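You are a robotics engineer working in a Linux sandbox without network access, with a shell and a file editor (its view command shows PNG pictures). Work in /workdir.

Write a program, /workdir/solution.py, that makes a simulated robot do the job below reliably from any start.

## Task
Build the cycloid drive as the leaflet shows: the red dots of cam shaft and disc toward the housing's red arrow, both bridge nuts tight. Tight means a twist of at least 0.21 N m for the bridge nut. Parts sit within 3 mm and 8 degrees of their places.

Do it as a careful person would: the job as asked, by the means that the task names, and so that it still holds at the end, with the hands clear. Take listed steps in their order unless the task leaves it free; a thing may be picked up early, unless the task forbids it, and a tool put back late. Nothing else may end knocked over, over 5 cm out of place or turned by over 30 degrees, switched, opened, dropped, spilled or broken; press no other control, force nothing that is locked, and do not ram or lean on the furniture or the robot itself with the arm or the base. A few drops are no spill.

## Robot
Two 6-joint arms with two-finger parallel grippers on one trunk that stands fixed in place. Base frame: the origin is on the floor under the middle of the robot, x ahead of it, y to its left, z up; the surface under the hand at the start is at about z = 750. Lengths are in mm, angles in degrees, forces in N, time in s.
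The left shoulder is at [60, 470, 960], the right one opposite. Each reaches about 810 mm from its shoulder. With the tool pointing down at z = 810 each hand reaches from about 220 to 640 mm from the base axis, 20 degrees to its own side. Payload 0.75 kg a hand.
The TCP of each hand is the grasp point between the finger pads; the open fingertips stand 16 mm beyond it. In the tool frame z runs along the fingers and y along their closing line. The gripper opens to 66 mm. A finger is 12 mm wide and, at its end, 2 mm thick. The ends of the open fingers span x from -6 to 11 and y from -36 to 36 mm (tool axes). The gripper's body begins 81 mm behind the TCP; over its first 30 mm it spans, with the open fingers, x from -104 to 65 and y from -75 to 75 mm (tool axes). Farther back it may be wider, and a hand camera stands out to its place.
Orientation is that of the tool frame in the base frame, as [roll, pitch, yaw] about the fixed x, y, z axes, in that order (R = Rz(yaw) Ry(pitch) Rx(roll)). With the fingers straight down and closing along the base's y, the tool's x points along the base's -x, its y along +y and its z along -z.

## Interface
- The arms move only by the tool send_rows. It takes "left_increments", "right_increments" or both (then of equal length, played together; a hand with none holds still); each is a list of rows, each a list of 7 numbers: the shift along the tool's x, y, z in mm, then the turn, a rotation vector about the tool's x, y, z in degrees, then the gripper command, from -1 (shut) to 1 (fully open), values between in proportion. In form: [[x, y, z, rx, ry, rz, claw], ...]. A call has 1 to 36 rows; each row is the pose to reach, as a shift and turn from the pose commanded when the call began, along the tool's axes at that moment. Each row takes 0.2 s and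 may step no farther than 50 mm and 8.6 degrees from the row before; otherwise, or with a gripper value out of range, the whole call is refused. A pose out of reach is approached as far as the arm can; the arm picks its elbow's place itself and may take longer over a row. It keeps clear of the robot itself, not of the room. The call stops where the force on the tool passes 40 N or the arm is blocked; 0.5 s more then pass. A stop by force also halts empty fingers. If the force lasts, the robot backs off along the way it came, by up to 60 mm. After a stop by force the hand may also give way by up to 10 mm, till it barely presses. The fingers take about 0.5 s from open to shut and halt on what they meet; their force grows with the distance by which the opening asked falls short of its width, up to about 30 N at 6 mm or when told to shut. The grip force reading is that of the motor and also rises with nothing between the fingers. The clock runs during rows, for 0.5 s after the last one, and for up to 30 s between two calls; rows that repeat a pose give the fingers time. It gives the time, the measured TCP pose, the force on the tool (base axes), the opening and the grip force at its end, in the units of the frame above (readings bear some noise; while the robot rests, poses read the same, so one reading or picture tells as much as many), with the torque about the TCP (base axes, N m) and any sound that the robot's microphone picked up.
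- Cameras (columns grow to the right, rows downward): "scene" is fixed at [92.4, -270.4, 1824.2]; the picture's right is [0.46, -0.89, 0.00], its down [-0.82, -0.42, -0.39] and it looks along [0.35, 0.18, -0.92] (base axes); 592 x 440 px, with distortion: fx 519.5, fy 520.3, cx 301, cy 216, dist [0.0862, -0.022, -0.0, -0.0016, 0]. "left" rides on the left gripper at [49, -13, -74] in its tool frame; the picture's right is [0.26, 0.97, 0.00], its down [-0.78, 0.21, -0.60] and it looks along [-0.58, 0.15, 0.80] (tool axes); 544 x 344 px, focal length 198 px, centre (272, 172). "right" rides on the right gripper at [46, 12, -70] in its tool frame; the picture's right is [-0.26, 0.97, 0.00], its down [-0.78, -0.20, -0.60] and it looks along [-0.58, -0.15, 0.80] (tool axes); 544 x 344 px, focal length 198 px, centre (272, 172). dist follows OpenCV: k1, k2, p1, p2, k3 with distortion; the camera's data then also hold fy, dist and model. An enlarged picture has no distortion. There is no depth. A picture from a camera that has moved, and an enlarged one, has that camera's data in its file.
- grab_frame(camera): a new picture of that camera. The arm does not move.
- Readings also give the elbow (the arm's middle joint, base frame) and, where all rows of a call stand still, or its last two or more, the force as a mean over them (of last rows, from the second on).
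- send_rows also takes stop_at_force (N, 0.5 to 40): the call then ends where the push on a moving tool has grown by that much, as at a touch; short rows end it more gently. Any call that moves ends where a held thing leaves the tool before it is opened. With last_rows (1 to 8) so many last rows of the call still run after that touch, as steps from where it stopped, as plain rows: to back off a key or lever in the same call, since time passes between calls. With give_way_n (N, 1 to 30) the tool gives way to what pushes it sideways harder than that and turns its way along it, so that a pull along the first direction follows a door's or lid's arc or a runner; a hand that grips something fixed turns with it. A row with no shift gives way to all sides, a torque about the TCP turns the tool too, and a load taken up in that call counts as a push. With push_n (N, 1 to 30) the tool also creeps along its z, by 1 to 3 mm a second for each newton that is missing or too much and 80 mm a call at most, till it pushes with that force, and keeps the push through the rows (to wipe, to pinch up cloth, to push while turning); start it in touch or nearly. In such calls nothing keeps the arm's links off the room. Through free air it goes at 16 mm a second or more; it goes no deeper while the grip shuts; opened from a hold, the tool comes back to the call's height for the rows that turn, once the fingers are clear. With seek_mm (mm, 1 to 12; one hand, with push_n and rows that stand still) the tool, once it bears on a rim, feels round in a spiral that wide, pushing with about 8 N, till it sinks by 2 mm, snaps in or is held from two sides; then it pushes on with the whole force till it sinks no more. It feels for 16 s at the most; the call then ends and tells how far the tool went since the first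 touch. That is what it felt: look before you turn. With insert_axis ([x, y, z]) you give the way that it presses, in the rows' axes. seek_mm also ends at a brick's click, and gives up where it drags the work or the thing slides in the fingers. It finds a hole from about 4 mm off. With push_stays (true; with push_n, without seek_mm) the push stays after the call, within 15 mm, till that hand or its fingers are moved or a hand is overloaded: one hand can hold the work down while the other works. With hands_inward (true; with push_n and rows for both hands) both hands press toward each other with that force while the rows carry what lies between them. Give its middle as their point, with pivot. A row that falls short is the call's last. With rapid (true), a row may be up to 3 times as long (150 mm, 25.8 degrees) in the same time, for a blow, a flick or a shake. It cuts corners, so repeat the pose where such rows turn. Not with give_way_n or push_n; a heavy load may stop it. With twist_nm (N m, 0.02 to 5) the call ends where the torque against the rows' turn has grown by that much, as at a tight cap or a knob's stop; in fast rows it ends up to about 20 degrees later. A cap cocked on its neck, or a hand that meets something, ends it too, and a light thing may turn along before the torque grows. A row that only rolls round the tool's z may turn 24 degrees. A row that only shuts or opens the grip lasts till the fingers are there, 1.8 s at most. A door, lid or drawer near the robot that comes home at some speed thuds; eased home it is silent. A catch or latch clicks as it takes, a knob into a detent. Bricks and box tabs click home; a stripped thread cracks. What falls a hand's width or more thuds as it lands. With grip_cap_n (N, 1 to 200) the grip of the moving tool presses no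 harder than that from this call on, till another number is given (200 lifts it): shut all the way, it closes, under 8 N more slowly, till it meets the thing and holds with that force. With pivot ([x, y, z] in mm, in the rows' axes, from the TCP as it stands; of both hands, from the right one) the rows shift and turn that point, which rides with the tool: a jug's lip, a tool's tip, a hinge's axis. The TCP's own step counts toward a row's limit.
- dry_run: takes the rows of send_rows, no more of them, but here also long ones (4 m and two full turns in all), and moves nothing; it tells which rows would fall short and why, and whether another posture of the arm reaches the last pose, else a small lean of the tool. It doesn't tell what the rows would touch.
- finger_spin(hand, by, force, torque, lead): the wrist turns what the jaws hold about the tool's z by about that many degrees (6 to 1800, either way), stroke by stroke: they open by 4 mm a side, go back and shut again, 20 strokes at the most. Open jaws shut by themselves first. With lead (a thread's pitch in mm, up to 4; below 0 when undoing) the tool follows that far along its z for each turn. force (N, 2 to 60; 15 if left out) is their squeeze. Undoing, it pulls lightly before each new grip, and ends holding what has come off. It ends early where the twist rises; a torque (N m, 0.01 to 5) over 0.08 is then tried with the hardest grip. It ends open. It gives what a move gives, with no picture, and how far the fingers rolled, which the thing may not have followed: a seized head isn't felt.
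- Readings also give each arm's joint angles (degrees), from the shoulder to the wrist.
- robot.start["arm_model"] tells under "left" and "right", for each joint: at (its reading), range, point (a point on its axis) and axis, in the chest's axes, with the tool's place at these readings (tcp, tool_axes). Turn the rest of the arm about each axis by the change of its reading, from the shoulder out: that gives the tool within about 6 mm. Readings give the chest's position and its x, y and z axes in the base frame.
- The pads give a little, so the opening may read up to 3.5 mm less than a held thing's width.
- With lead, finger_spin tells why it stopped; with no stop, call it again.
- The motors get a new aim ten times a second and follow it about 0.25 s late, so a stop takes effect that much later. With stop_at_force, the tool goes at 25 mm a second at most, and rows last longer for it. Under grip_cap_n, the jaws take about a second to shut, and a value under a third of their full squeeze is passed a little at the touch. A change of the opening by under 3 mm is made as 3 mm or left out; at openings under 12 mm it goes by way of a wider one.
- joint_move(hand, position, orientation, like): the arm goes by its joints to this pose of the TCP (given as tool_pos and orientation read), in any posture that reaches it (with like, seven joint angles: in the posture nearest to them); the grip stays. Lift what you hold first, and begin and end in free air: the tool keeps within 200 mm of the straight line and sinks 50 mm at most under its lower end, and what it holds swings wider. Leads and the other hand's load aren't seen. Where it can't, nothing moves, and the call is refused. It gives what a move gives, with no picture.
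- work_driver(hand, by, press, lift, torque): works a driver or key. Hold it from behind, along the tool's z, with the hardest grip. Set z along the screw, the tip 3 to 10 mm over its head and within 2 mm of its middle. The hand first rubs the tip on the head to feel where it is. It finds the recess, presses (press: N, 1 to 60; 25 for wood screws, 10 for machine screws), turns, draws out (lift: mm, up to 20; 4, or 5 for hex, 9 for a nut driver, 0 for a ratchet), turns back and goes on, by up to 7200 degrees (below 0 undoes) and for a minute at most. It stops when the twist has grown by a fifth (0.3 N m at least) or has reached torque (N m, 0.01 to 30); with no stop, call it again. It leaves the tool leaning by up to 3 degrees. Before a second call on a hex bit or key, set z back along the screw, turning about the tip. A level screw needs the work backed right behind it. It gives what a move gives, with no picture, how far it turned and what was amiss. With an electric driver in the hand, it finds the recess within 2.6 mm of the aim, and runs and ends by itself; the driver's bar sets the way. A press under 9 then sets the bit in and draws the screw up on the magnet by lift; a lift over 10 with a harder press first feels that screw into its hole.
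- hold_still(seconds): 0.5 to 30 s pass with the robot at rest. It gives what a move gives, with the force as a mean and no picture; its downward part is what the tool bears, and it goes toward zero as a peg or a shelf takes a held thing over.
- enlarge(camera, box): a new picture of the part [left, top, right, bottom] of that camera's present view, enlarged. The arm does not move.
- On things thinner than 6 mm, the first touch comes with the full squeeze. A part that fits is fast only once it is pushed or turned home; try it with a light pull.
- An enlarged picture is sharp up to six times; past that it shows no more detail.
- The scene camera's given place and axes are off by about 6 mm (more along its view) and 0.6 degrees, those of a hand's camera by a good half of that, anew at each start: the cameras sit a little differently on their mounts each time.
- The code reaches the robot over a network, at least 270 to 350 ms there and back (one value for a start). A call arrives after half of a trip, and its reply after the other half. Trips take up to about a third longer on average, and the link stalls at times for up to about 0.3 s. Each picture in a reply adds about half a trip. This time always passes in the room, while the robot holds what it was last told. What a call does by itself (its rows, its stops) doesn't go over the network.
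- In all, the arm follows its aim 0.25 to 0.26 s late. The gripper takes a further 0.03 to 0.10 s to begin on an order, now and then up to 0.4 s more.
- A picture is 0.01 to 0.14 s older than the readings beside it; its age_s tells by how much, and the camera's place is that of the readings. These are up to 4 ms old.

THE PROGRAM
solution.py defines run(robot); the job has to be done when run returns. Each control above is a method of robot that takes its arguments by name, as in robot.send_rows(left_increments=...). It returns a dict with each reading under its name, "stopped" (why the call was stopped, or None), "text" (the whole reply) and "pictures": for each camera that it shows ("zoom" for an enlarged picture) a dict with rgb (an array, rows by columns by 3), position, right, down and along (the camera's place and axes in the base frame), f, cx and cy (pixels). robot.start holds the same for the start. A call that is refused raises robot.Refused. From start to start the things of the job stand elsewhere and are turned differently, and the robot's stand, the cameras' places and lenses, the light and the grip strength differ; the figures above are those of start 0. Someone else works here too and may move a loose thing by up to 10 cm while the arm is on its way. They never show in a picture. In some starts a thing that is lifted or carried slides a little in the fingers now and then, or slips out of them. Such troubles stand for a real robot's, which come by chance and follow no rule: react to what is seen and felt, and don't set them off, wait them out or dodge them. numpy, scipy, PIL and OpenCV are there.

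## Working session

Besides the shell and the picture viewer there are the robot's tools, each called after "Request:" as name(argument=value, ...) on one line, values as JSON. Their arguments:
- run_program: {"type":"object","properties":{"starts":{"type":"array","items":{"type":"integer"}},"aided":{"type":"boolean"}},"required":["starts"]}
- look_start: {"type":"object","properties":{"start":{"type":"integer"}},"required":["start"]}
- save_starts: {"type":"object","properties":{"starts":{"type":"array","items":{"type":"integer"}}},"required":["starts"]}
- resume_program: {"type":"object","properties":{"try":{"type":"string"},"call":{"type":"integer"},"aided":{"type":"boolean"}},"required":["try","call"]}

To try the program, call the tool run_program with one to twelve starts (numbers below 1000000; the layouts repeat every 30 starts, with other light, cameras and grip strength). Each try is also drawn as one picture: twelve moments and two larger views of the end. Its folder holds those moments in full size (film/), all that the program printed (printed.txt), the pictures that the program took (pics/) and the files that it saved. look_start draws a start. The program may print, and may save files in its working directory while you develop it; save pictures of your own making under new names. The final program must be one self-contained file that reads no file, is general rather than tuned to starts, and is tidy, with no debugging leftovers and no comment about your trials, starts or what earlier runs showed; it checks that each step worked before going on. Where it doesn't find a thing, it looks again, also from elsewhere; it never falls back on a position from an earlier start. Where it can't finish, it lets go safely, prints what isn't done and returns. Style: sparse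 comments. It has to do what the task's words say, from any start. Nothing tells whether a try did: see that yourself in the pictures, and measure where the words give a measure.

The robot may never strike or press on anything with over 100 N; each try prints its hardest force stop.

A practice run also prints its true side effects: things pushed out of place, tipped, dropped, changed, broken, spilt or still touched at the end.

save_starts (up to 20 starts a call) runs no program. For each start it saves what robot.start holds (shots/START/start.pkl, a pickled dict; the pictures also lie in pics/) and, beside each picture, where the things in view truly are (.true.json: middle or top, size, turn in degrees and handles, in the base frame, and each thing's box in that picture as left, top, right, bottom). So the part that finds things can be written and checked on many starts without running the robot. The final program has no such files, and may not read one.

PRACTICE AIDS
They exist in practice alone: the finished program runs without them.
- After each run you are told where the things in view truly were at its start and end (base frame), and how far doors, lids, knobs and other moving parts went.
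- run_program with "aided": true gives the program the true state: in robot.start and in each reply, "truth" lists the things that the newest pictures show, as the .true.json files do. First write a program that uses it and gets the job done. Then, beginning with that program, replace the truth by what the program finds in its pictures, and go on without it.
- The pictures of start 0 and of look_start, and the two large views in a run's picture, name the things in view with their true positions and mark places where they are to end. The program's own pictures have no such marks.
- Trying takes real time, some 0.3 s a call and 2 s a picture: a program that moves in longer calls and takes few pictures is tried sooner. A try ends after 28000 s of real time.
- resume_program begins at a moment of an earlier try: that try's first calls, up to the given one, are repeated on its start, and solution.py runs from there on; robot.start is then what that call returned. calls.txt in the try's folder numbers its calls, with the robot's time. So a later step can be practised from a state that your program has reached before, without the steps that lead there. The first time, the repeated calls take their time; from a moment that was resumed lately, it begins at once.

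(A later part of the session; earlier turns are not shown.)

```bash
cd /workdir && cat src/60_bench* src/70_plan*
```

```text
# ---------------------------------------------------------------- what is on the table

KIT = {BRIDGE: 1, DISC: 1, FLANGE: 1, NUT: 2, BUSH: 1, STAND: 1, SHAFT: 1, PIN: 9}


class Unfinished(Exception):
    """The job can't go on."""


class Bench:
    """Where everything is, and the looking that it takes to know it.

    Loose things have poses in the room, fitted ones in the housing's frame.
    """

    def __init__(self, robot):
        self.arms = [Arm(robot, "left"), Arm(robot, "right")]
        self.busy = None
        self.housing, self.mats, self.loose, self.fitted = None, [], [], []
        self.sightings, self.rails, self.extent = [], [], None

    def assembly(self, pose=None, without=None):
        pose = self.housing.pose if pose is None else pose
        return [Thing(part.kind, pose @ part.pose) for part in self.fitted if part is not without]

    def things(self, without=None):
        fixed = [self.housing] + self.assembly(without=without) if self.housing else []
        return fixed + [thing for thing in self.loose if thing is not without]

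    def bodies(self, without=None):
        return [thing.body for thing in self.things(without)]

    def ground(self):
        return Terrain([thing.body for thing in self.mats + [self.housing]])

    def terrain(self, without=None):
        if self.extent is None:
            return Terrain([], 505)
        corners = np.concatenate([self.extent] + [thing.corners for thing in self.mats + self.things()])
        low, high = self.extent = np.array([corners.min(0), corners.max(0)])
        bodies = [mat.body for mat in self.mats] + self.rails + self.bodies(without)
        return Terrain(bodies, high[0] + 15, (low[1] - 90, high[1] + 90))

    def nearest(self, point):
        return min(self.arms, key=lambda arm: norm(point - arm.linkage.shoulder))

    def rest_joints(self, arm):
        return arm.joints_for(compose(pointing_down(0.0, 0.0), np.array([320, 480 * arm.sign, 985])))

    def use(self, arm):
        """Makes way for this arm by parking the other."""
        if self.busy not in (None, arm):
            travel(self.busy, self.terrain(), self.rest_joints(self.busy))
        self.busy = arm

    def face(self, arm, point, distance, bearing, slant):
        """Brings the camera before the point, if it can. The bearing counts from the arm's own direction."""
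        self.use(arm)
        if not arm.load:
            arm.set_opening(FULL_OPENING)
        terrain, way = self.terrain(), slanted(heading(point - arm.linkage.shoulder) + bearing * DEG, slant * DEG)
        joints = viewpoint(arm, terrain, point, distance, way)
        if joints is not None:
            travel(arm, terrain, joints)
        return joints is not None

    def look(self, arm, point, distance, bearing, slant, reach):
        """A view of what is within reach of the point, or None."""
        return arm.picture(box_around(point, reach)) if self.face(arm, point, distance, bearing, slant) else None

    def sweep(self, area, bearings):
        """Views that together show the area once from each bearing."""
        views, points = [], ground_points(*area, 20) + Z * MAT_HEIGHT
        owners = np.array([self.nearest(point).sign for point in points])
        for arm in sorted(self.arms, key=lambda other: other is not self.busy):
            for bearing in bearings:
                left = points[owners == arm.sign]
                while len(left):
                    near = np.linalg.norm(left[:, None] - left, axis=2) < 100
                    if near.sum(1).max() < 6:
                        break
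                    gain = near @ near.sum(1) ** -1.0 - np.linalg.norm(left - arm.tool[:3, 3], axis=1) / 2000
                    centre = left[near[gain.argmax()]].mean(0)
                    view = self.look(arm, centre, 260, bearing, 25, 85)
                    done = np.linalg.norm(left - centre, axis=1) <= np.linalg.norm(left - centre, axis=1).min() + 30
                    if view:
                        views.append(view)
                        done |= view.shows(left, border=25) & view.shows(left + Z * 40, border=15)
                    left = left[~done]
        return views

    def calibrate_camera(self, arm):
        for point in (320, 480), (380, 400), (300, 300):
            self.look(arm, np.array([point[0], point[1] * arm.sign, TABLE]), 300, 0, 10, 200)
            arm.open_to(40)
            fit = search_fingers(arm.picture(carry(arm.tool, box_around(np.zeros(3), 34, -12, TIP))))
            if fit and fit.score > 0.45:
                self.sightings.append(Sighting(fit, None, (0.3, 0.2 * DEG)))
                adjust(self.sightings)
                return

    def find_housing(self):
        points = ground_points(*WORKSPACE + 60, 120) + Z * PLATE
        for point in sorted(points, key=lambda p: norm(p - [370, -70, TABLE])):
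            view = self.look(self.nearest(point), point, 290, 0, 10, 110)
            fit = view and search_housing(view, point, 130)
            if fit and fit.score > 0.55 and fit.share > 0.4:
                self.housing = Thing(HOUSING, upright(fit.pose, TABLE))
                self.sightings.append(Sighting(fit, self.housing, (0.5, 0.15 * DEG)))
                adjust(self.sightings)
                return
        raise Unfinished("the housing was not found")

    def calibrate_arm(self, arm):
        """Learns the arm's errors from views of the housing from all around."""
        count = 0
        for bearing, slant, distance in ((0, 20, 240), (70, 30, 190), (140, 25, 190), (-140, 25, 190),
                                         (-70, 40, 190), (0, 50, 200), (0, 5, 160)):
            centre = self.housing.pose[:3, 3] + Z * PLATE
            view = self.look(arm, centre, distance, bearing, slant, 65 if count else 90)
            fit = view and search_housing(view, centre, 60 if count < 3 else 24)
            if fit and fit.score > 0.55 and fit.share > 0.4:
                self.sightings.append(Sighting(fit, self.housing, (0.5, 0.15 * DEG)))
                adjust(self.sightings)
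                count += 1
        return count >= 4

    def survey(self):
        for arm in self.arms:
            arm.jump(self.rest_joints(arm))
        for arm in self.arms:
            self.calibrate_camera(arm)
        self.find_housing()
        for arm in self.arms[::-1]:
            if not self.calibrate_arm(arm):
                self.find_housing()
                self.calibrate_arm(arm)
        views = self.sweep(WORKSPACE, (50, -50))
        self.mats = search_mats(views)
        for mat in self.mats:
            for view in views:
                if view.shows(carry(mat.pose, mat.shape.points)).mean() > 0.15:
                    sharpen(mat, view, [self.housing.body], 5, (1.5, 0.3 * DEG))
            mat.pose = upright(mat.pose, TABLE)
        for kind in KIT:
            self.collect(kind, views, WORKSPACE, TABLE + MAT_HEIGHT + 1)
        self.extent = self.housing.corners

    def sight_housing(self, arm, reach):
        """The housing's pose as the arm's camera sees it from where it is; None if it has been moved."""
        view = arm.picture(box_around(self.housing.pose[:3, 3] + Z * PLATE, reach))
        seen = Thing(HOUSING, self.housing.pose, np.array([3, 3, 0.8]), np.array([0.3, 0.3, 1.5]) * DEG)
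        if sharpen(seen, view, [part.body for part in self.assembly()], 7, least=0.5).score <= 0.5:
            return self.follow_housing(arm)
        self.housing.pose = upright(seen.pose, TABLE)
        return seen.pose

    def follow_housing(self, arm):
        was = self.housing.pose
        for bearing in (0, 70, -70, 140):
            view = self.look(arm, was[:3, 3] + Z * PLATE, 280, bearing, 20, 170)
            if not view:
                continue
            found, fits = [], []
            for pose in (was @ turn(Z * yaw) for yaw in np.arange(-60, 61, 4) * DEG):
                found += match(view, HOUSING.shape, [pose], grid(120, 3), 3, [p.body for p in self.assembly(pose)])
            for _, pose in sorted(found, key=lambda item: -item[0])[:6]:
                seen = Thing(HOUSING, pose, np.array([5, 5, 1]), np.array([0.3, 0.3, 4]) * DEG)
                fits.append(sharpen(seen, view, [part.body for part in self.assembly(pose)], 6))
            best = max(fits, key=lambda fit: fit.score * min(1, 4 * fit.share), default=None)
            if best and best.score > 0.55 and best.share > 0.15:
                self.housing.pose = upright(best.pose, TABLE)
                return
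        raise Unfinished("the housing was lost from sight")

    def missing(self, kind):
        held = [arm.load for arm in self.arms if arm.load]
        return KIT[kind] - sum(thing.kind is kind for thing in self.loose + self.fitted + held)

    def collect(self, kind, views, area, ceiling):
        """Adds the missing parts of a kind that these views show, with a closer look where in doubt."""
        ground, count = self.ground(), self.missing(kind)
        for thing in search_parts(kind, count, views, ground, self.things(), area, ceiling)[:count + 2]:
            plain = thing.score > 0.62 and ground.height(thing.middle) <= TABLE + MAT_HEIGHT + 1
            if self.missing(kind) and thing.score > 0.38 and (plain or self.study(thing)):
                settle(thing, ground)
                self.loose.append(thing)

    def study(self, thing):
        """Looks closely from two sides, and tells whether the thing is there."""
        arm, others, kind = self.nearest(thing.middle), self.bodies(thing), thing.kind
        views = []
        for bearing in (60, -60, 0, 130):
            view = len(views) < 2 and self.look(arm, thing.middle, 170, bearing, 30, kind.span / 2 + 8)
            if view and view.shows(thing.corners, others).mean() > 0.6:
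                views.append(view)
        if not views or scrutinise(thing, views, others) < 0.48:
            return False
        settle(thing, self.ground())
        if kind is FLANGE:
            views = [self.look(arm, thing.pose[:3, 3] + Z * 15, 220, bearing, 62, 42) for bearing in (-45, 0, 45)]
            align_flange(thing, [view for view in views if view], others)
        return True

    def search_near(self, kind, point):
        area = np.array([np.maximum(point[:2] - 135, WORKSPACE[0] - 30), np.minimum(point[:2] + 135, WORKSPACE[1] + 70)])
        self.collect(kind, self.sweep(area, (45, -45)), area, TABLE + PLATE + 1)

    def search(self, kind):
        count = self.missing(kind)
        for area, bearings in ((WORKSPACE + [[0], [50]], (100, 0)), (WORKSPACE, (-100, 30))):
            self.collect(kind, self.sweep(area, bearings), area, TABLE + PLATE + 1)
            if self.missing(kind) < count:
                return
        raise Unfinished(f"a {kind.name} was not found")

    def free_spots(self, thing):
        """Level places with room to put the thing down, well within the part of the table that is in use."""
        terrain, room = self.terrain(thing), int(thing.kind.span / 2 + 18)
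        corners = np.concatenate([other.corners[:, :2] for other in self.mats + [self.housing]])
        planes, points = ConvexHull(corners).equations, ground_points(*WORKSPACE, 10)
        points[:, 2] = terrain.height(points)
        rim = points[:, None] + polar(room - 6, np.arange(12) * np.pi / 6)
        points = points[((points[:, :2] @ planes[:, :2].T + planes[:, 2]).max(1) < -15)
                        & (terrain.height(points, room) - terrain.height(rim).min(1) < 1)
                        & (points[:, 2] < TABLE + MAT_HEIGHT + 1)]
        spots = []
        while len(points) and len(spots) < 24:
            spots.append(points[np.linalg.norm(points - self.housing.pose[:3, 3], axis=1).argmin()])
            points = points[np.linalg.norm(points - spots[-1], axis=1) > 45]
        return spots


# ---------------------------------------------------------------- choosing grips

TILTS = np.array([0, 7, -7, 14, -14, 21, -21, 30, -30, 38, -38, 45, -45, 52, -52, 70, -70, 90, -90]) * DEG
SPINS = np.arange(24) * 15 * DEG
SNUG, ROOMY = 7.0, 16.0
NOTCH = 7.5 * DEG


def holds(kind, phase=0.0):
    """Tool poses in the part's frame that hold it, by tilt and spin."""
    tilts = TILTS[np.abs(TILTS) < (91 if kind.rolls else 31) * DEG, None]
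    axes = pointing_down(phase + SPINS, tilts)
    pad = np.zeros((len(tilts), 1, 3, 1))
    pad[..., 0, 0] = 1.2 if kind is NUT else PAD_X
    pad[..., 2, 0] = TIP - np.interp(np.abs(tilts), (45 * DEG, 90 * DEG), (0.7, 3.5))
    return compose(axes, Z * kind.level - (axes @ pad)[..., 0])


def tilt_of(holds):
    return np.arccos(np.clip(-holds[..., 2, 2], -1, 1))


def strain(arm, terrain, tools, width, rise):
    """How ill each tool pose suits the arm and the room; infinite where it can't be taken from rise above."""
    joints = arm.joints_for(tools)
    leeway = np.minimum(arm.leeway(joints), arm.leeway(arm.joints_for(shift(Z * rise) @ tools)) + 3 * DEG)
    cost, good = np.full(leeway.shape, np.inf), (leeway > 0) & (tilt_of(tools) < 56 * DEG)
    tools, joints, leeway = tools[good], joints[good], leeway[good]
    snug, roomy, body = (terrain.headroom(tools, points, margin) for points, margin in (
        (finger_points(width + SNUG), 1), (finger_points(width + ROOMY), 4), (BODY_POINTS, 12)))
    cost[good] = (np.where((snug > 0.3) & (body > 4), 0, np.inf) + 3 * (roomy < 0.3) + 2 * (body < 14)
                  + 2 * np.maximum(1 - leeway / (8 * DEG), 0) + (tilt_of(tools) / (35 * DEG)) ** 2
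                  + np.abs(joints[:, 3]) / (90 * DEG) + np.abs(joints[:, 5]) / (240 * DEG))
    return cost


def best_turn(terrain, thing, angle, arms, grips):
    """The arm and the hold that turn the thing well toward that angle in one grip, and the turns on the way."""
    turns = np.array([turn(Z * spin) for spin in np.linspace(0, angle, int(abs(angle) / NOTCH) + 2)])
    repeats, options = (len(turns) - 1) / np.arange(1, len(turns)), []
    for rank, arm in enumerate(arms):
        cost = strain(arm, terrain, thing.pose @ turns[:, None] @ grips, thing.kind.width, 25)
        cost = np.maximum.accumulate(cost)[1:] + (tilt_of(grips) / (12 * DEG)) ** 2 + 4 * repeats[:, None] + rank
        last, hold = np.unravel_index(cost.argmin(), cost.shape)
        options.append((cost.min(), arm, grips[hold], turns[:last + 2]))
    cost, *best = min(options, key=lambda item: item[0])
    if cost == np.inf:
        raise Unfinished(f"no grip can turn the {thing.kind.name}")
    return best


class Seat:
    """A part's final pose in the housing's frame, and the heights above it at which the part meets others."""

    def __init__(self, position, yaw, gates):
        self.pose, self.gates = standing(position + Z * PLATE, yaw), gates


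class Plan:
    """The least strain with which each grip brings a part to a seat, by way of stops where it is put down."""

    def __init__(self, bench, thing, seats, detours):
        self.bench, self.kind, self.terrain = bench, thing.kind, bench.terrain(thing)
        kind, up = thing.kind, thing.pose[2, :3]
        self.holds = holds(kind, heading(up) if kind is SHAFT and norm(up[:2]) > 0.5 else 0.0)
        self.rise, self.housing = seats[0].gates[0] + 14, bench.housing.pose
        stops = [(self.housing @ seat.pose, 0, seat) for seat in seats]
        if detours:
            spots = bench.free_spots(thing)
            stops += [(shift(spot), 25 if kind is SHAFT else 4, None) for spot in spots]
            if kind.rolls and abs(up[2]) < 0.7:
                flat = turn(Y * np.pi / 2) @ shift(-kind.middle)
                flat = shift(-Z * carry(flat, kind.corners)[:, 2].min()) @ flat
                stops += [(standing(spot, yaw) @ flat, 8, None) for spot in spots[::3] for yaw in SPINS[::3]]
        nodes = []
        for pose, fee, seat in stops:
            table = self.table(self.terrain, pose, self.rise if seat else 20)
            if seat and kind is NUT:
                table = np.max([np.roll(table, k, -1) for k in range(6)], 0)
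            for k, spin in enumerate(SPINS):
                wrong = abs(wrap(spin, kind.period)) if kind.period else 0
                value = np.inf if not seat else 0 if wrong < DEG else 3 + wrong if kind is SHAFT else np.inf
                if not seat or value < np.inf:
                    nodes.append((pose @ turn(Z * spin), np.roll(table, -k, -1), fee, value, seat))
        self.poses, costs, self.fees, self.values, self.seats = (np.array(column) for column in zip(*nodes))
        self.seated = np.array([seat is not None for seat in self.seats])
        awkward = self.seated[:, None, None, None] * (tilt_of(self.holds) / kind.slant) ** 2
        for _ in range(3 if detours else 1):
            self.onward = (costs + awkward + (self.fees + self.values)[:, None, None, None]).min(0)
            self.values = np.where(self.seated, self.values, (costs + self.onward).min((1, 2, 3)))

    def table(self, terrain, pose, rise):
        cost = np.array([strain(arm, terrain, pose @ self.holds, self.kind.width, rise) for arm in self.bench.arms])
        if self.kind is BRIDGE:
            cost[..., np.abs(np.cos(SPINS)) > 0.01] = np.inf
        return cost

    def best_grip(self, thing):
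        """The cost, the arm and the hold for picking the thing up, and the thing's pose with the end up that suits."""
        terrain, poses, options = self.bench.terrain(thing), [thing.pose], []
        if self.kind.reversible:
            poses.append(thing.pose @ shift(2 * self.kind.middle) @ turn(X * np.pi))
        for pose in poses:
            if self.kind.reversible and abs(pose[2, 2]) < 0.7:
                pose = pose @ turn(Z * heading(pose[2, :3]))
            cost = self.table(terrain, pose, 20) + self.onward
            side, *hold = np.unravel_index(cost.argmin(), cost.shape)
            options.append((cost.min(), self.bench.arms[side], self.holds[tuple(hold)], pose))
        return min(options, key=lambda item: item[0])

    def best_stop(self, arm, aside=False):
        """Where to take what the arm holds: a pose, and its seat if it is one. Aside, any free spot will do."""
        hold = inverse(arm.load.pose)
        cost = self.fees + self.values + self.seated * (tilt_of(hold) / self.kind.slant) ** 2
        if aside:
            cost = np.where(self.seated, np.inf, self.fees.astype(float))
        for which, rise in ((self.seated, self.rise), (~self.seated, 20)):
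            cost[which] += strain(arm, self.terrain, self.poses[which] @ hold, self.kind.width, rise)
        best = cost.argmin()
        if cost[best] == np.inf:
            raise Unfinished(f"the {self.kind.name} can't be put anywhere")
        return self.poses[best], self.seats[best]
```

```bash
cd /workdir && cat src/80_job* src/90_run*; cat trace.py; cat t7.py; cat off.py
```

```text
# ---------------------------------------------------------------- handling parts

RETRIES = np.r_[np.zeros((2, 3)), polar(1.0, np.arange(6) * 120 * DEG + np.repeat([0, 60 * DEG], 3))]
THREAD, PITCH, STROKE = 6.0, 1.0, -300 * DEG
SNUG_TWIST, TIGHT_TWIST = 0.12, 0.32


class Slipped(Exception):
    """The part is no longer held as it was."""


class Hands:
    """The moves that pick up, put down, insert and turn parts."""

    def __init__(self, robot):
        self.bench = Bench(robot)
        self.lost = {}

    def descend(self, arm, pose, point, rises):
        """Lowers a point of the tool to these heights above where the pose has it, and gives the last miss."""
        arm.go([raised(arm, pose, rises[0])], 12)
        return [arm.steer(shift(Z * rise) @ pose, point) for rise in rises[1:]][-1]

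    def grip(self, arm, thing, hold, part=None):
        """Shuts the fingers on a loose thing, or on a fitted part, where a last look shows it. Gives its pose."""
        bench, kind, part = self.bench, thing.kind, part or thing
        bench.use(arm)
        tool, pad = thing.pose @ hold, carry(inverse(hold), Z * kind.level)
        roomy = bench.terrain(part).headroom(tool, finger_points(kind.width + ROOMY), 3) > 0.3
        arm.set_opening(kind.width + (ROOMY if roomy else SNUG))
        over = thing.corners[:, 2].max() - carry(tool, finger_points(kind.width))[:, 2].min()
        travel(arm, bench.terrain(), raised(arm, tool, over + 20))
        seen = Thing(kind, thing.pose, np.array([4, 4, 1.5]), np.array([1.5, 1.5, 3]) * DEG)
        fit = sharpen(seen, arm.picture(box_around(thing.middle, kind.span / 2 + 9)), bench.bodies(part), 9)
        if fit.score < 0.42 or norm(seen.middle - thing.middle) > 9:
            return None
        tool = seen.pose @ hold
        if norm(self.descend(arm, tool, pad, (max(over + 3, 14), 6, 1))) > 1.5:
            arm.steer(tool, pad)
        arm.open_to(0)
        if not kind.width - 4.5 < arm.opening < kind.width + 2.5:
            self.release(arm, kind.width + ROOMY)
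            return None
        return seen.pose

    def release(self, arm, opening):
        arm.open_to(opening)
        arm.load = None
        arm.go([raised(arm, arm.tool, 15), raised(arm, arm.tool, 42)], (8, 20))

    def pick(self, arm, thing, hold):
        pose = self.grip(arm, thing, hold)
        self.bench.loose.remove(thing)
        if pose is None:
            self.lost[thing.kind] = thing.middle
            return
        arm.load = Thing(thing.kind, inverse(arm.tool) @ pose)
        arm.load.pose = shift(-Y * carry(arm.load.pose, Z * thing.kind.level)) @ arm.load.pose
        self.origin = thing.middle
        if thing.kind is BRIDGE:
            self.bench.rails.append((Shape().slab(32, 60, -RAILS, 0), thing.pose))

    def feel(self, arm):
        """Makes sure that the fingers still hold their part."""
        if arm.opening < arm.load.kind.width - 4.5:
            self.lost[arm.load.kind], arm.load = (arm.tool[:3, 3] + self.origin) / 2, None
            raise Slipped

    def inspect(self, arm):
        """Measures how the part lies between the fingers, and tells whether that is as it was thought to."""
        self.feel(arm)
        load, was = arm.load, arm.load.pose
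        box = box_around(load.middle, min(load.kind.span / 2, 45) + 2, -12, 12)
        view = arm.picture(carry(arm.tool, box)).seen_from(arm.mount)
        view.screens = view.screens[:1]
        for reach, pitches in ((4, (0,)), (10, (0, -10, 10, -20, 20)), (14, np.arange(-60, 61, 8))):
            load.doubt(np.array([reach / 2, 0.4, reach / 2]), np.array([1.5, reach, 2]) * DEG)
            if sharpen(load, view, (), reach, turns=np.outer(pitches, Y * DEG), least=0.48).score > 0.48:
                return norm(load.pose[:3, 3] - was[:3, 3]) < 4 and norm(load.pose[:3, 2] - was[:3, 2]) < 4 * DEG
        raise Slipped

    def height(self, arm, target):
        """How far the held part is above the target."""
        self.feel(arm)
        return (arm.tool @ arm.load.pose)[2, 3] - target[2, 3]

    def set_down(self, arm, pose, blind=False):
        bench, load = self.bench, arm.load
        thing = Thing(load.kind, pose)
        settle(thing, bench.ground())
        travel(arm, bench.terrain(), raised(arm, thing.pose @ inverse(load.pose), 25))
        if not blind and not self.inspect(arm):
            return
        self.descend(arm, thing.pose @ inverse(load.pose), load.pose[:3, 3], (12, 4, 0, -3))
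        if self.height(arm, thing.pose) > 4 and not blind:
            bench.rails.append((Shape().rod(25, 0, 40), upright(thing.pose, TABLE)))
            raise Slipped
        thing.pose = arm.tool @ load.pose
        settle(thing, bench.ground())
        bench.loose.append(thing)
        self.release(arm, load.kind.width + 22)

    def wiggle(self, arm):
        """Circles the fingertips a little, pressing a little more."""
        angle = np.arange(1, 25) * np.pi / 4
        size, circle = np.sin(angle / 6) * DEG, np.zeros((24, 6))
        circle[:, 1] = np.minimum(angle, 6) * 0.04 * DEG
        circle[:, 3:] = size[:, None] * np.c_[0.8 * np.cos(angle), 0.8 * np.sin(angle), 2 * np.sin(angle / 2)]
        arm.send(list(arm.aim + circle))

    def enter(self, arm, target, gate, depth=2.5):
        """Brings the held part through a gate above the target. Tells whether it went in."""
        tool, foot = target @ inverse(arm.load.pose), arm.load.pose[:3, 3]
        miss = self.descend(arm, tool, foot, (gate + 14, gate + 8, gate + 4))
        for rise in (3.3, 2.6, 2.0):
            if norm(miss[:2]) > 0.6:
                miss = arm.steer(shift(Z * (gate + rise)) @ tool, foot)
        arm.steer(shift(Z * (gate - depth - 2)) @ tool, foot, 2.0)
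        if self.height(arm, target) > gate - depth:
            self.wiggle(arm)
        return self.height(arm, target) < gate - depth

    def press(self, arm, target):
        """Pushes the held part down to the target. Tells whether it got there."""
        tool, rises = target @ inverse(arm.load.pose), np.arange(self.height(arm, target), 0, -6)[1:]
        arm.go([raised(arm, tool, rise) for rise in [*rises, -3]], 3, onward=True)
        if self.height(arm, target) > 2.5:
            arm.steer(shift(Z * -3) @ tool, arm.load.pose[:3, 3])
        if self.height(arm, target) > 2.5:
            self.wiggle(arm)
        return self.height(arm, target) < 3

    def mesh(self, arm, target):
        """Turns the flange on the shaft bit by bit, till its pins drop into the disc's holes."""
        for spin in sorted(np.arange(-40, 46, 5) * DEG, key=abs)[1:]:
            turned = target @ turn(Z * spin)
            joints = raised(arm, turned @ inverse(arm.load.pose), 11)
            if arm.leeway(joints) > -3 * DEG:
                arm.go([raised(arm, arm.tool, 6), joints], 10)
                if self.press(arm, turned):
                    return True
        return False

    def start_thread(self, arm, target, turns):
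        """Turns the held nut onto its stud, and tells whether it then withstands a light pull."""
        self.enter(arm, target, STUD - NUT_LEVEL)
        if self.height(arm, target) < THREAD + 1.8:
            arm.follow(arm.course(shift(Z * (THREAD - 4)) @ target @ turns @ inverse(arm.load.pose)))
        before = self.height(arm, target)
        arm.go([raised(arm, arm.tool, 8)], 4)
        return self.height(arm, target) < min(before + 3, THREAD + 3)

    def insert(self, arm, pose, seat):
        """Takes the held part to this pose in the housing's frame. Gives the housing's pose if it got there."""
        bench, load, kind = self.bench, arm.load, arm.load.kind
        if kind is NUT:
            grips = np.array([turn(Z * spin) for spin in SPINS]) @ inverse(load.pose)
            _, hold, turns = best_turn(bench.terrain(), Thing(NUT, bench.housing.pose @ pose), STROKE, [arm], grips)
            pose = pose @ hold @ load.pose
        for offset in RETRIES:
            tool = bench.housing.pose @ pose @ inverse(load.pose)
            over = CLUTTER + 14 - carry(tool, hull_points(arm))[:, 2].min()
            travel(arm, bench.terrain(), raised(arm, tool, max(over, seat.gates[0] + 25)))
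            if not self.inspect(arm):
                return None
            housing = bench.sight_housing(arm, 65 if kind.radius < 20 and kind is not NUT else 90)
            if housing is None:
                return None
            target = housing @ shift(offset) @ pose
            if kind is NUT:
                done = self.start_thread(arm, target, turns)
            else:
                done = (all(self.enter(arm, target, gate) for gate in seat.gates)
                        and (self.press(arm, target) or kind is FLANGE and self.mesh(arm, target)))
            if done:
                return housing
        raise Unfinished(f"the {kind.name} does not go in")

    def measure(self, part, housing=None):
        """Corrects a fitted part's pose by a look at it, and tells whether it is where it was thought to be."""
        bench, kind = self.bench, part.kind
        for bearing in (None, 0, 70, -70):
            arm = bench.busy
            if bearing is not None:
                bench.face(arm, carry(bench.housing.pose, part.middle), 170, bearing, 20)
            if bearing is not None or housing is None:
                housing = bench.sight_housing(arm, 75)
            if housing is None:
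                continue
            seen = Thing(kind, housing @ part.pose, 1.5, np.array([2, 2, 10]) * DEG)
            others = [(HOUSING.shape, housing)] + [other.body for other in bench.assembly(housing, part)]
            spins = np.outer((0, 12, -12, 24, -24, 36, -36) if kind is SHAFT else (0,), Z * DEG)
            view = arm.picture(box_around(seen.middle, kind.span / 2 + 5))
            score, pose = sharpen(seen, view, others, 3, turns=spins).score, inverse(housing) @ seen.pose
            if score > 0.42 and norm(pose[:3, 3] - part.pose[:3, 3]) < 2.8 and lean(pose) < 6 * DEG:
                part.pose = standing(part.pose[:3, 3], yaw_of(pose))
                return True
        return False

    def grip_to_turn(self, part, angle):
        """Grips a fitted part. Gives the arm, and the tool's poses for turning it toward that angle."""
        bench = self.bench
        for _ in range(4):
            thing = Thing(part.kind, bench.housing.pose @ part.pose)
            arms = sorted(bench.arms, key=lambda arm: arm is not bench.busy)
            arm, hold, turns = best_turn(bench.terrain(part), thing, angle, arms, holds(part.kind).reshape(-1, 4, 4))
            pose = self.grip(arm, thing, hold, part)
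            if pose is not None:
                return arm, upright(pose, thing.pose[2, 3]) @ turns @ hold
            self.measure(part)
        raise Unfinished(f"the fitted {part.kind.name} can't be gripped")

    def twist(self, part, angle):
        """Turns a fitted part about its axis, as far toward that angle as one grip allows."""
        arm, tools = self.grip_to_turn(part, angle)
        motions = tools @ inverse(tools[0])
        arm.follow(arm.course(motions @ arm.tool)[1:])
        part.pose = part.pose @ turn(turn_of(motions[-1]))
        self.release(arm, part.kind.width + SNUG + 2)

    def stroke(self, arm, tools):
        """Turns the held nut on through these poses, in short steps where it bears. Tells whether it is tight."""
        aims, count, peaks = arm.course(tools)[1:], 1, 0
        while len(aims) and peaks < 2:
            arm.follow(aims[:count])
            aims, count = aims[count:], 3 if arm.twist < SNUG_TWIST and not peaks else 1
            peaks += arm.twist > TIGHT_TWIST
        return peaks == 2

    def grip_again(self, arm, tools):
        """Turns the open fingers back round the nut and shuts them. Tells whether they hold it."""
        arm.follow(arm.course(tools[::-1]))
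        if norm(arm.tool[:3, 3] - tools[0, :3, 3]) > 2.5:
            self.descend(arm, tools[0], Z * TIP, (12, 6, 1))
        arm.open_to(0)
        return abs(arm.opening - NUT.width + 1) < 3

    def screw_down(self, nut):
        """Turns a started nut, stroke by stroke, till it is tight."""
        arm, turned, tight = None, 0.0, False
        while not tight and turned < 2 * THREAD:
            if arm is None:
                arm, tools = self.grip_to_turn(nut, STROKE)
            tight, sink = self.stroke(arm, tools), (len(tools) - 1) * NOTCH / (2 * np.pi) * PITCH
            fall = shift(-Z * np.clip(nut.pose[2, 3] - PLATE - NUT_LEVEL, 0, THREAD if tight else sink))
            nut.pose, tools, turned = fall @ nut.pose, fall @ tools, turned + sink
            arm.open_to(NUT.width + 13)
            if tight or turned >= 2 * THREAD or not self.grip_again(arm, tools):
                arm = self.release(arm, NUT.width + 13)
        return tight and self.measure(nut)


# ---------------------------------------------------------------- the job

class Fitter(Hands):
    """The leaflet's steps. Each can be called again, and goes on from where the work stands."""

    plan = None

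    def fitted(self, kind):
        return [part for part in self.bench.fitted if part.kind is kind]

    def fetch(self, kind, seats):
        """Picks up the part of this kind that is easiest to bring to a seat."""
        bench = self.bench
        if kind in self.lost:
            bench.search_near(kind, self.lost.pop(kind))
        if not any(thing.kind is kind for thing in bench.loose):
            bench.search(kind)
        things = [thing for thing in bench.loose if thing.kind is kind]
        for detours in (False, True):
            self.plan = Plan(bench, min(things, key=lambda thing: abs(thing.pose[2, 2])), seats, detours)
            cost, thing = min(((self.plan.best_grip(thing)[0], thing) for thing in things), key=lambda item: item[0])
            if cost < 7:
                break
        if kind is not PIN or cost == np.inf:
            if not bench.study(thing):
                bench.loose.remove(thing)
                self.lost[kind] = thing.middle
                return
            self.plan = Plan(bench, thing, seats, True)
        cost, arm, hold, thing.pose = self.plan.best_grip(thing)
        if cost == np.inf:
            raise Unfinished(f"no grip suits a {kind.name}")
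        self.pick(arm, thing, hold)

    def replan(self, arm, seats):
        self.plan = Plan(self.bench, Thing(arm.load.kind, arm.tool @ arm.load.pose), seats, True)

    def deliver(self, arm, seats):
        """Takes the held part to a seat, or to a spot where it can be gripped better."""
        bench, kind = self.bench, arm.load.kind
        if self.plan is None:
            self.replan(arm, seats)
        plan, self.plan = self.plan, None
        pose, seat = plan.best_stop(arm)
        if seat is None:
            self.set_down(arm, pose)
            return
        part = Thing(kind, inverse(plan.housing) @ pose)
        housing = self.insert(arm, part.pose, seat)
        if housing is None:
            return
        part.pose = standing(seat.pose[:3, 3] + Z * (THREAD - 0.5) * (kind is NUT),
                             yaw_of(inverse(housing) @ arm.tool @ arm.load.pose))
        bench.fitted.append(part)
        self.release(arm, kind.width + SNUG + 2)
        if not self.measure(part, housing if kind is PIN else None):
            bench.fitted.remove(part)
            self.lost[kind] = carry(housing, part.middle)

    def install(self, kind, seats):
        """Brings a part of this kind to each of the seats."""
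        bench, self.seats, doubts = self.bench, seats, 0
        for _ in range(24 + 8 * len(seats)):
            free = [seat for seat in seats
                    if all(norm(part.pose[:2, 3] - seat.pose[:2, 3]) > 5 for part in self.fitted(kind))]
            if not free:
                return
            try:
                if not bench.busy.load:
                    self.fetch(kind, free)
                elif doubts > 2:
                    self.put_aside(bench.busy)
                else:
                    self.deliver(bench.busy, free)
            except (Stopped, Slipped):
                doubts += 1
            doubts *= bool(bench.busy.load)
        raise Unfinished(f"a {kind.name} could not be fitted")

    def put_aside(self, arm):
        self.replan(arm, self.seats)
        self.set_down(arm, self.plan.best_stop(arm, aside=True)[0], blind=True)

    def take_off(self, part):
        arm, tools = self.grip_to_turn(part, NOTCH)
        self.bench.fitted.remove(part)
        arm.load = Thing(part.kind, inverse(arm.tool) @ self.bench.housing.pose @ part.pose)
        self.origin = arm.tool[:3, 3]
        self.put_aside(arm)

    def cam_error(self):
        shaft, = self.fitted(SHAFT)
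        if not self.measure(shaft):
            raise Unfinished("the cam shaft is not in its place")
        return yaw_of(shaft.pose)

    def point_cam(self, tolerance):
        for attempt in range(8):
            error = self.cam_error()
            if abs(error) < tolerance + attempt * 0.4 * DEG:
                return
            self.twist(*self.fitted(SHAFT), -error)
        raise Unfinished("the cam's dot does not point to the arrow")

    def fit_pins(self):
        self.install(PIN, [Seat(hole - 8 * Z, 0, (8,)) for hole in RING])

    def fit_shaft(self):
        self.install(SHAFT, [Seat(-8.9 * Z, 0, (8.9,))])
        self.point_cam(5 * DEG)

    def fit_bush(self):
        self.install(BUSH, [Seat(ECCENTRIC * X, 0, (46.7, 19.8))])
        self.point_cam(5 * DEG)

    def fit_disc(self):
        self.install(DISC, [Seat(ECCENTRIC * X, 0, (19.2,))])

    def fit_flange(self):
        for _ in range(4):
            for flange in self.fitted(FLANGE):
                self.take_off(flange)
            self.point_cam(2.5 * DEG)
            self.install(FLANGE, [Seat(2.7 * Z, 0, (26.7,))])
            if abs(self.cam_error()) < 6.5 * DEG:
                return
        raise Unfinished("the cam turns away from the arrow under the flange")

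    def fit_bridge(self):
        self.install(BRIDGE, [Seat(BRIDGE_LEVEL * Z, 0, (STUD - BRIDGE_LEVEL,))])

    def fit_nuts(self):
        self.install(NUT, [Seat(post + NUT_LEVEL * Z, 0, (STUD - NUT_LEVEL,)) for post in POSTS])
        first, second = self.fitted(NUT)
        for nut in (second, first, second):
            if not (self.screw_down(nut) or self.screw_down(nut)):
                raise Unfinished("a bridge nut does not get tight")

    def withdraw(self):
        """Puts down what a hand still holds, and clears the work."""
        bench = self.bench
        arm = bench.busy
        with contextlib.suppress(Unfinished, Stopped, Slipped, arm.robot.Refused):
            if arm.load:
                self.put_aside(arm)
        with contextlib.suppress(Stopped, arm.robot.Refused):
            travel(arm, bench.terrain(), bench.rest_joints(arm))


def run(robot):
    fitter = Fitter(robot)
    steps = [("finding the parts", fitter.bench.survey), ("the ring pins", fitter.fit_pins),
             ("the cam shaft", fitter.fit_shaft), ("the bush", fitter.fit_bush), ("the disc", fitter.fit_disc),
             ("the flange", fitter.fit_flange), ("the bridge", fitter.fit_bridge), ("the nuts", fitter.fit_nuts)]
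    stops = 0
    while steps:
        try:
            steps[0][1]()
            steps.pop(0)
        except (Stopped, Slipped, Unfinished, robot.Refused) as trouble:
            stops += 1
            if stops > 4 or isinstance(trouble, Unfinished):
                print(f"Not done: {', '.join(name for name, _ in steps)}; {trouble}.")
                break
    fitter.withdraw()
    if not steps:
        print("The drive is built and both nuts are tight.")

# ======== development harness ========
import sys, os, pickle, time, traceback
sys.path.insert(0,'/workdir')
np.set_printoptions(precision=2,suppress=True,linewidth=220)
LOG=open('trace.txt','w'); NOW=[0.0,0]; NK=[0]; TRUTH=[None]; KEEP=[False]
U=np.r_[1,1,1,DEG,DEG,DEG]
def say(*a): print(f'{NOW[0]:6.0f} #{NOW[1]}',*a,file=LOG,flush=True)
class Rec2:
    def __init__(s,robot):
        s._r=robot; s.start=robot.start; s.Refused=robot.Refused
        if 'left' not in s.start.get('pictures',{}) or 'right' not in s.start['pictures']: s.start=pickle.load(open('/workdir/shots/0/start.pkl','rb'))
    def __getattr__(s,name):
        def f(**kw):
            NOW[1]+=1
            r=getattr(s._r,name)(**kw); NOW[0]=r.get('time_s',NOW[0])
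            tr={t['name']:t for t in r.get('truth',[]) or []}
            if 'drive housing' in tr: TRUTH[0]={n.split()[-1]:round(float(wrap((tr[n]['yaw']-tr['drive housing']['yaw'])*DEG)/DEG)) for n in('cam shaft','lobed disc','output flange') if n in tr}
            if r.get('stopped'): say('STOPPED',name,r['stopped'])
            for l in r.get('text','').split('\n'):
                if 'sound' in l.lower() or 'crack' in l or 'thud' in l: say('SOUND',l[:150])
            return r
        return f
def keep(view,items,name):
    im=np.clip(255*(view.rgb/230.)**.7,0,255).astype(np.uint8)
    for sh,T,oth in items:
        P,_,_=view.contour(sh,T,oth)
        for u in view.project(P): cv2.circle(im,tuple(int(round(a*16)) for a in u),8,(0,255,0),-1,cv2.LINE_AA,4)
    cv2.imwrite(f'k{NK[0]:03d}_{name}.jpg',im[...,::-1]); NK[0]+=1
_sharpen=sharpen
def sharpen(thing,view,others=(),*a,**k):
    was=thing.pose; f=_sharpen(thing,view,others,*a,**k); who=sys._getframe(1).f_code.co_name
    if who not in('search_parts','scrutinise','survey','<listcomp>'):
        say(f'  see {who} {thing.kind.name} k{NK[0]} sc {f.score:.2f} sh {f.share:.2f} d',gap(was,thing.pose)/U); keep(view,[(thing.shape,f.pose,others)],who)
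    return f
_scr=scrutinise
def scrutinise(thing,views,others):
    was=thing.pose; s=_scr(thing,views,others); say(f'  study {thing.kind.name} k{NK[0]} n{len(views)} sc {s:.2f}',thing.middle,'lean',round(lean(thing.pose)/DEG,1),'d',gap(was,thing.pose)/U)
    for v in views: keep(v,[(thing.shape,_sharpen(Thing(thing.kind,thing.pose,1.5,.2*DEG),v,others).pose,others)],'study')
    return s
_af=align_flange
def align_flange(fl,views,others):
    t=_af(fl,views,others); say('  flange yaw',round(yaw_of(fl.pose)/DEG,1),f'k{NK[0]}',np.round(t[::6]),t.max().round())
    for v in views:
        p=_sharpen(Thing(FLANGE,fl.pose,2,.2*DEG),v,others).pose; keep(v,[(flange_pins(),p,[(Shape().rod(36,17.3,22.3),p)])],'flange')
def wrapm(cls,name,fmt):
    f=getattr(cls,name)
    def g(*a,**k):
        try: r=f(*a,**k)
        except Exception as e: say(' ',name,'raised',repr(e)); raise
        say(' ',name,*fmt(r,*a,**k)); return r
    setattr(cls,name,g)
def st(a): return f"F{np.array(a.reply[a.side+'_ft_force']).round()} op{a.opening}"
def off(a,target):
    p=inverse(target)@a.tool@a.load.pose; return np.r_[(a.tool@a.load.pose)[:3,3]-target[:3,3],lean(p)/DEG,yaw_of(p)/DEG]
wrapm(Arm,'steer',lambda r,a,*x,**k:(r,st(a)))
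wrapm(Hands,'enter',lambda r,s,a,t,g,d=0:(r,g,off(a,t)))
wrapm(Hands,'wiggle',lambda r,s,a:(st(a),))
wrapm(Hands,'press',lambda r,s,a,t:(r,off(a,t),st(a)))
wrapm(Hands,'mesh',lambda r,s,a,t:(r,off(a,t),st(a)))
wrapm(Hands,'start_thread',lambda r,s,a,t,u:(r,len(u),off(a,t),st(a)))
wrapm(Hands,'stroke',lambda r,s,a,q:(r,len(q),a.reply[a.side+'_ft_torque'],'z',round(a.tool[2,3]-TABLE-PLATE-NUT_LEVEL-TIP,1),st(a)))
_fo=Arm.follow
def follow(a,aims):
    _fo(a,aims)
    if a.twist>0.17 and a.opening<31: say('  twist',len(aims),a.twist,round((a.aim-a.joints)[5]/DEG,1),st(a))
Arm.follow=follow
wrapm(Hands,'grip_again',lambda r,s,a,t:(r,a.tool[:3,3]-t[0,:3,3],st(a)))
wrapm(Hands,'screw_down',lambda r,s,n:(r,))
wrapm(Hands,'insert',lambda r,s,a,p,seat:(r is not None,st(a)))
wrapm(Hands,'grip',lambda r,s,a,t,h,p=None:(a.side,t.kind.name,t.middle.round(),'lean',round(lean(t.pose)/DEG),'tilt',round(float(tilt_of(h))/DEG),None if r is None else gap(a.tool,r@h)/U,st(a)))
wrapm(Hands,'inspect',lambda r,s,a:(r,carry(a.load.pose,Z*a.load.kind.level),a.load.pose[:3,2]))
wrapm(Hands,'set_down',lambda r,s,a,p,blind=0:(p[:3,3],round(lean(p)/DEG),blind))
wrapm(Hands,'measure',lambda r,s,p,h=None:(r,p.kind.name,'yaw',round(yaw_of(p.pose)/DEG,1),TRUTH[0] if p.kind is not PIN else ''))
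wrapm(Hands,'twist',lambda r,s,p,an:(round(an/DEG),))
wrapm(Fitter,'install',lambda r,s,k,seats:('DONE',k.name,f'cpu {time.process_time():.0f}'))
wrapm(Fitter,'take_off',lambda r,s,p:())
wrapm(Bench,'follow_housing',lambda r,s,a:(s.housing.pose[:3,3],yaw_of(s.housing.pose)/DEG))
wrapm(Bench,'search_near',lambda r,s,k,p:(k.name,p))
wrapm(Plan,'best_stop',lambda r,s,a,aside=0:(a.side,'seat' if r[1] else 'spot',r[0][:3,3].round(),round(lean(r[0])/DEG)))
wrapm(Bench,'sweep',lambda r,*a:(len(r),'views'))
wrapm(Bench,'search',lambda r,s,k:(k.name,))
wrapm(Bench,'calibrate_arm',lambda r,s,a:(a.side,r,len(s.sightings),a.errors[:6]/DEG))
wrapm(Bench,'collect',lambda r,s,k,*a:(k.name,[(*t.middle.round().astype(int).tolist(),round(lean(t.pose)/DEG),round(float(getattr(t,'score',0)),2)) for t in s.loose if t.kind is k]))
_pl=Arm.play
def play(a,rows):
    was=a.joints; r=_pl(a,rows); rep=np.array(a.reply[a.side+'_joint angles'])
    if sys._getframe(1).f_code.co_name=='send' and (np.abs(a.aim-a.joints).max()>5*DEG or abs(rep[5]-a.joints[4]/DEG)>1):
        say('ASTRAY',a.side,len(rows),'from',(was/DEG).round(),'aim',(a.aim/DEG).round(),'is',(a.joints/DEG).round(),'rep',rep,[l[:200] for l in a.reply['text'].split('\n') if not l.startswith(('left_','right_','chest','time'))])
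    return r
Arm.play=play
KINDS={k.name:k for k in (HOUSING,MAT,STAND,PIN,SHAFT,BUSH,DISC,FLANGE,BRIDGE,NUT)}
def dump(f,name):
    b=f.bench; P=lambda L:[(t.kind.name,t.pose) for t in L]
    pickle.dump(dict(call=NOW[1],housing=b.housing.pose,mats=P(b.mats),loose=P(b.loose),fitted=P(b.fitted),extent=b.extent,busy=b.busy.side,rails=[p for _,p in b.rails],
        arms={a.side:dict(errors=a.errors,aim=a.aim,ways=a.ways,claw=a.claw,given_mount=a.given_mount,joints=a.joints,load=a.load and (a.load.kind.name,a.load.pose),wide=(a.wide.focal,a.wide.centre)) for a in b.arms}),open(f'state_{name}.pkl','wb'))
    say('STATE',name)
def restore(b,path):
    d=pickle.load(open(path,'rb')); NOW[1]=d['call']; T=lambda L:[Thing(KINDS[n],p) for n,p in L]
    b.housing=Thing(HOUSING,d['housing']); b.mats=T(d['mats']); b.loose=T(d['loose']); b.fitted=T(d['fitted']); b.extent=d['extent']; b.rails=[(Shape().slab(32,60,-RAILS,0),p) for p in d['rails']]
    for a in b.arms:
        e=dict(d['arms'][a.side]); w=e.pop('wide'); a.wide=View(Image(np.zeros((344,544,3),np.uint8)),*w,np.eye(4)); a.__dict__.update(e); a.load=a.load and Thing(KINDS[a.load[0]],a.load[1])
        if a.side==d['busy']: b.busy=a
    for a in b.arms: a.read(a.robot.hold_still(seconds=0.5))
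    return d
def truth(r,*names):
    return [(t['name'][-6:],t['centre'],t['yaw'],t['tilt'],{k:v for k,v in t.items() if k not in('name','centre','yaw','tilt','size','foot_top_z','box')}) for t in r.get('truth',[]) if any(n in t['name'] for n in names)]

def staged(name):
    f=getattr(Fitter,name)
    def g(s): f(s); dump(s,name[4:])
    setattr(Fitter,name,g)
for n in ('pins','shaft','bush','disc','flange','bridge','nuts'): staged('fit_'+n)
_ft=Fitter.fetch
def fetch(s,kind,seats): dump(s,f'f{NOW[1]}'); return _ft(s,kind,seats)
Fitter.fetch=fetch
_run=run
def run(robot):
    try:
        R=Rec2(robot); _run(R); verdict(R)
    except Exception: say(traceback.format_exc()); print('CRASH',traceback.format_exc()[-300:])
def verdict(R):
    if 'truth' not in R.start: return
    r=R.grab_frame(camera='scene'); pickle.dump(r.get('truth'),open('end_truth.pkl','wb')); say('END',TRUTH[0])
def resume(robot,path,*names):
    f=Fitter(Rec2(robot)); restore(f.bench,path)
    try:
        for n in names: getattr(f,'fit_'+n)()
        f.withdraw()
    except Exception: say(traceback.format_exc()); print('FAILED',traceback.format_exc()[-300:])
def run(robot):
    LOGS=[]
    _s=Arm.send
    def send(a,path):
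        for first in range(0,len(path),36):
            part=path[first:first+36]; t0=NOW[0]; a0=a.aim; _s(a,part); dt=NOW[0]-t0-0.2*len(part)
            bad=np.abs(a.aim-a.joints).max()>5*DEG
            LOGS.append((a.side,a0,np.array(part),a.joints,dt,a.reply['text'],a.reply[a.side+'_joint angles'],[o for o in (a.reply.get('left_joint angles'),a.reply.get('right_joint angles'))]))
            if bad: pickle.dump(LOGS[-6:],open('logs.pkl','wb')); raise SystemExit
    Arm.send=send
    _f=Fitter.fit_shaft
    def stop(s): raise SystemExit
    Fitter.fit_shaft=stop
    try: _run(Rec2(robot))
    except SystemExit: pass
"""offline: restore a state with a fake robot"""
import os,sys
os.makedirs('/tmp/off',exist_ok=True); os.chdir('/tmp/off')
exec(open('/workdir/lib.py').read()); exec(open('/workdir/trace.py').read())
class Fake:
    class Refused(Exception): pass
    def __init__(s): s.start=pickle.load(open('/workdir/shots/0/start.pkl','rb'))
    def hold_still(s,**k): return s.start
def load(path):
    f=Fitter(Fake()); d=restore(f.bench,'/workdir/runs/'+path)
    for a in f.bench.arms: a.joints=d['arms'][a.side]['joints']
    return f,f.bench
```

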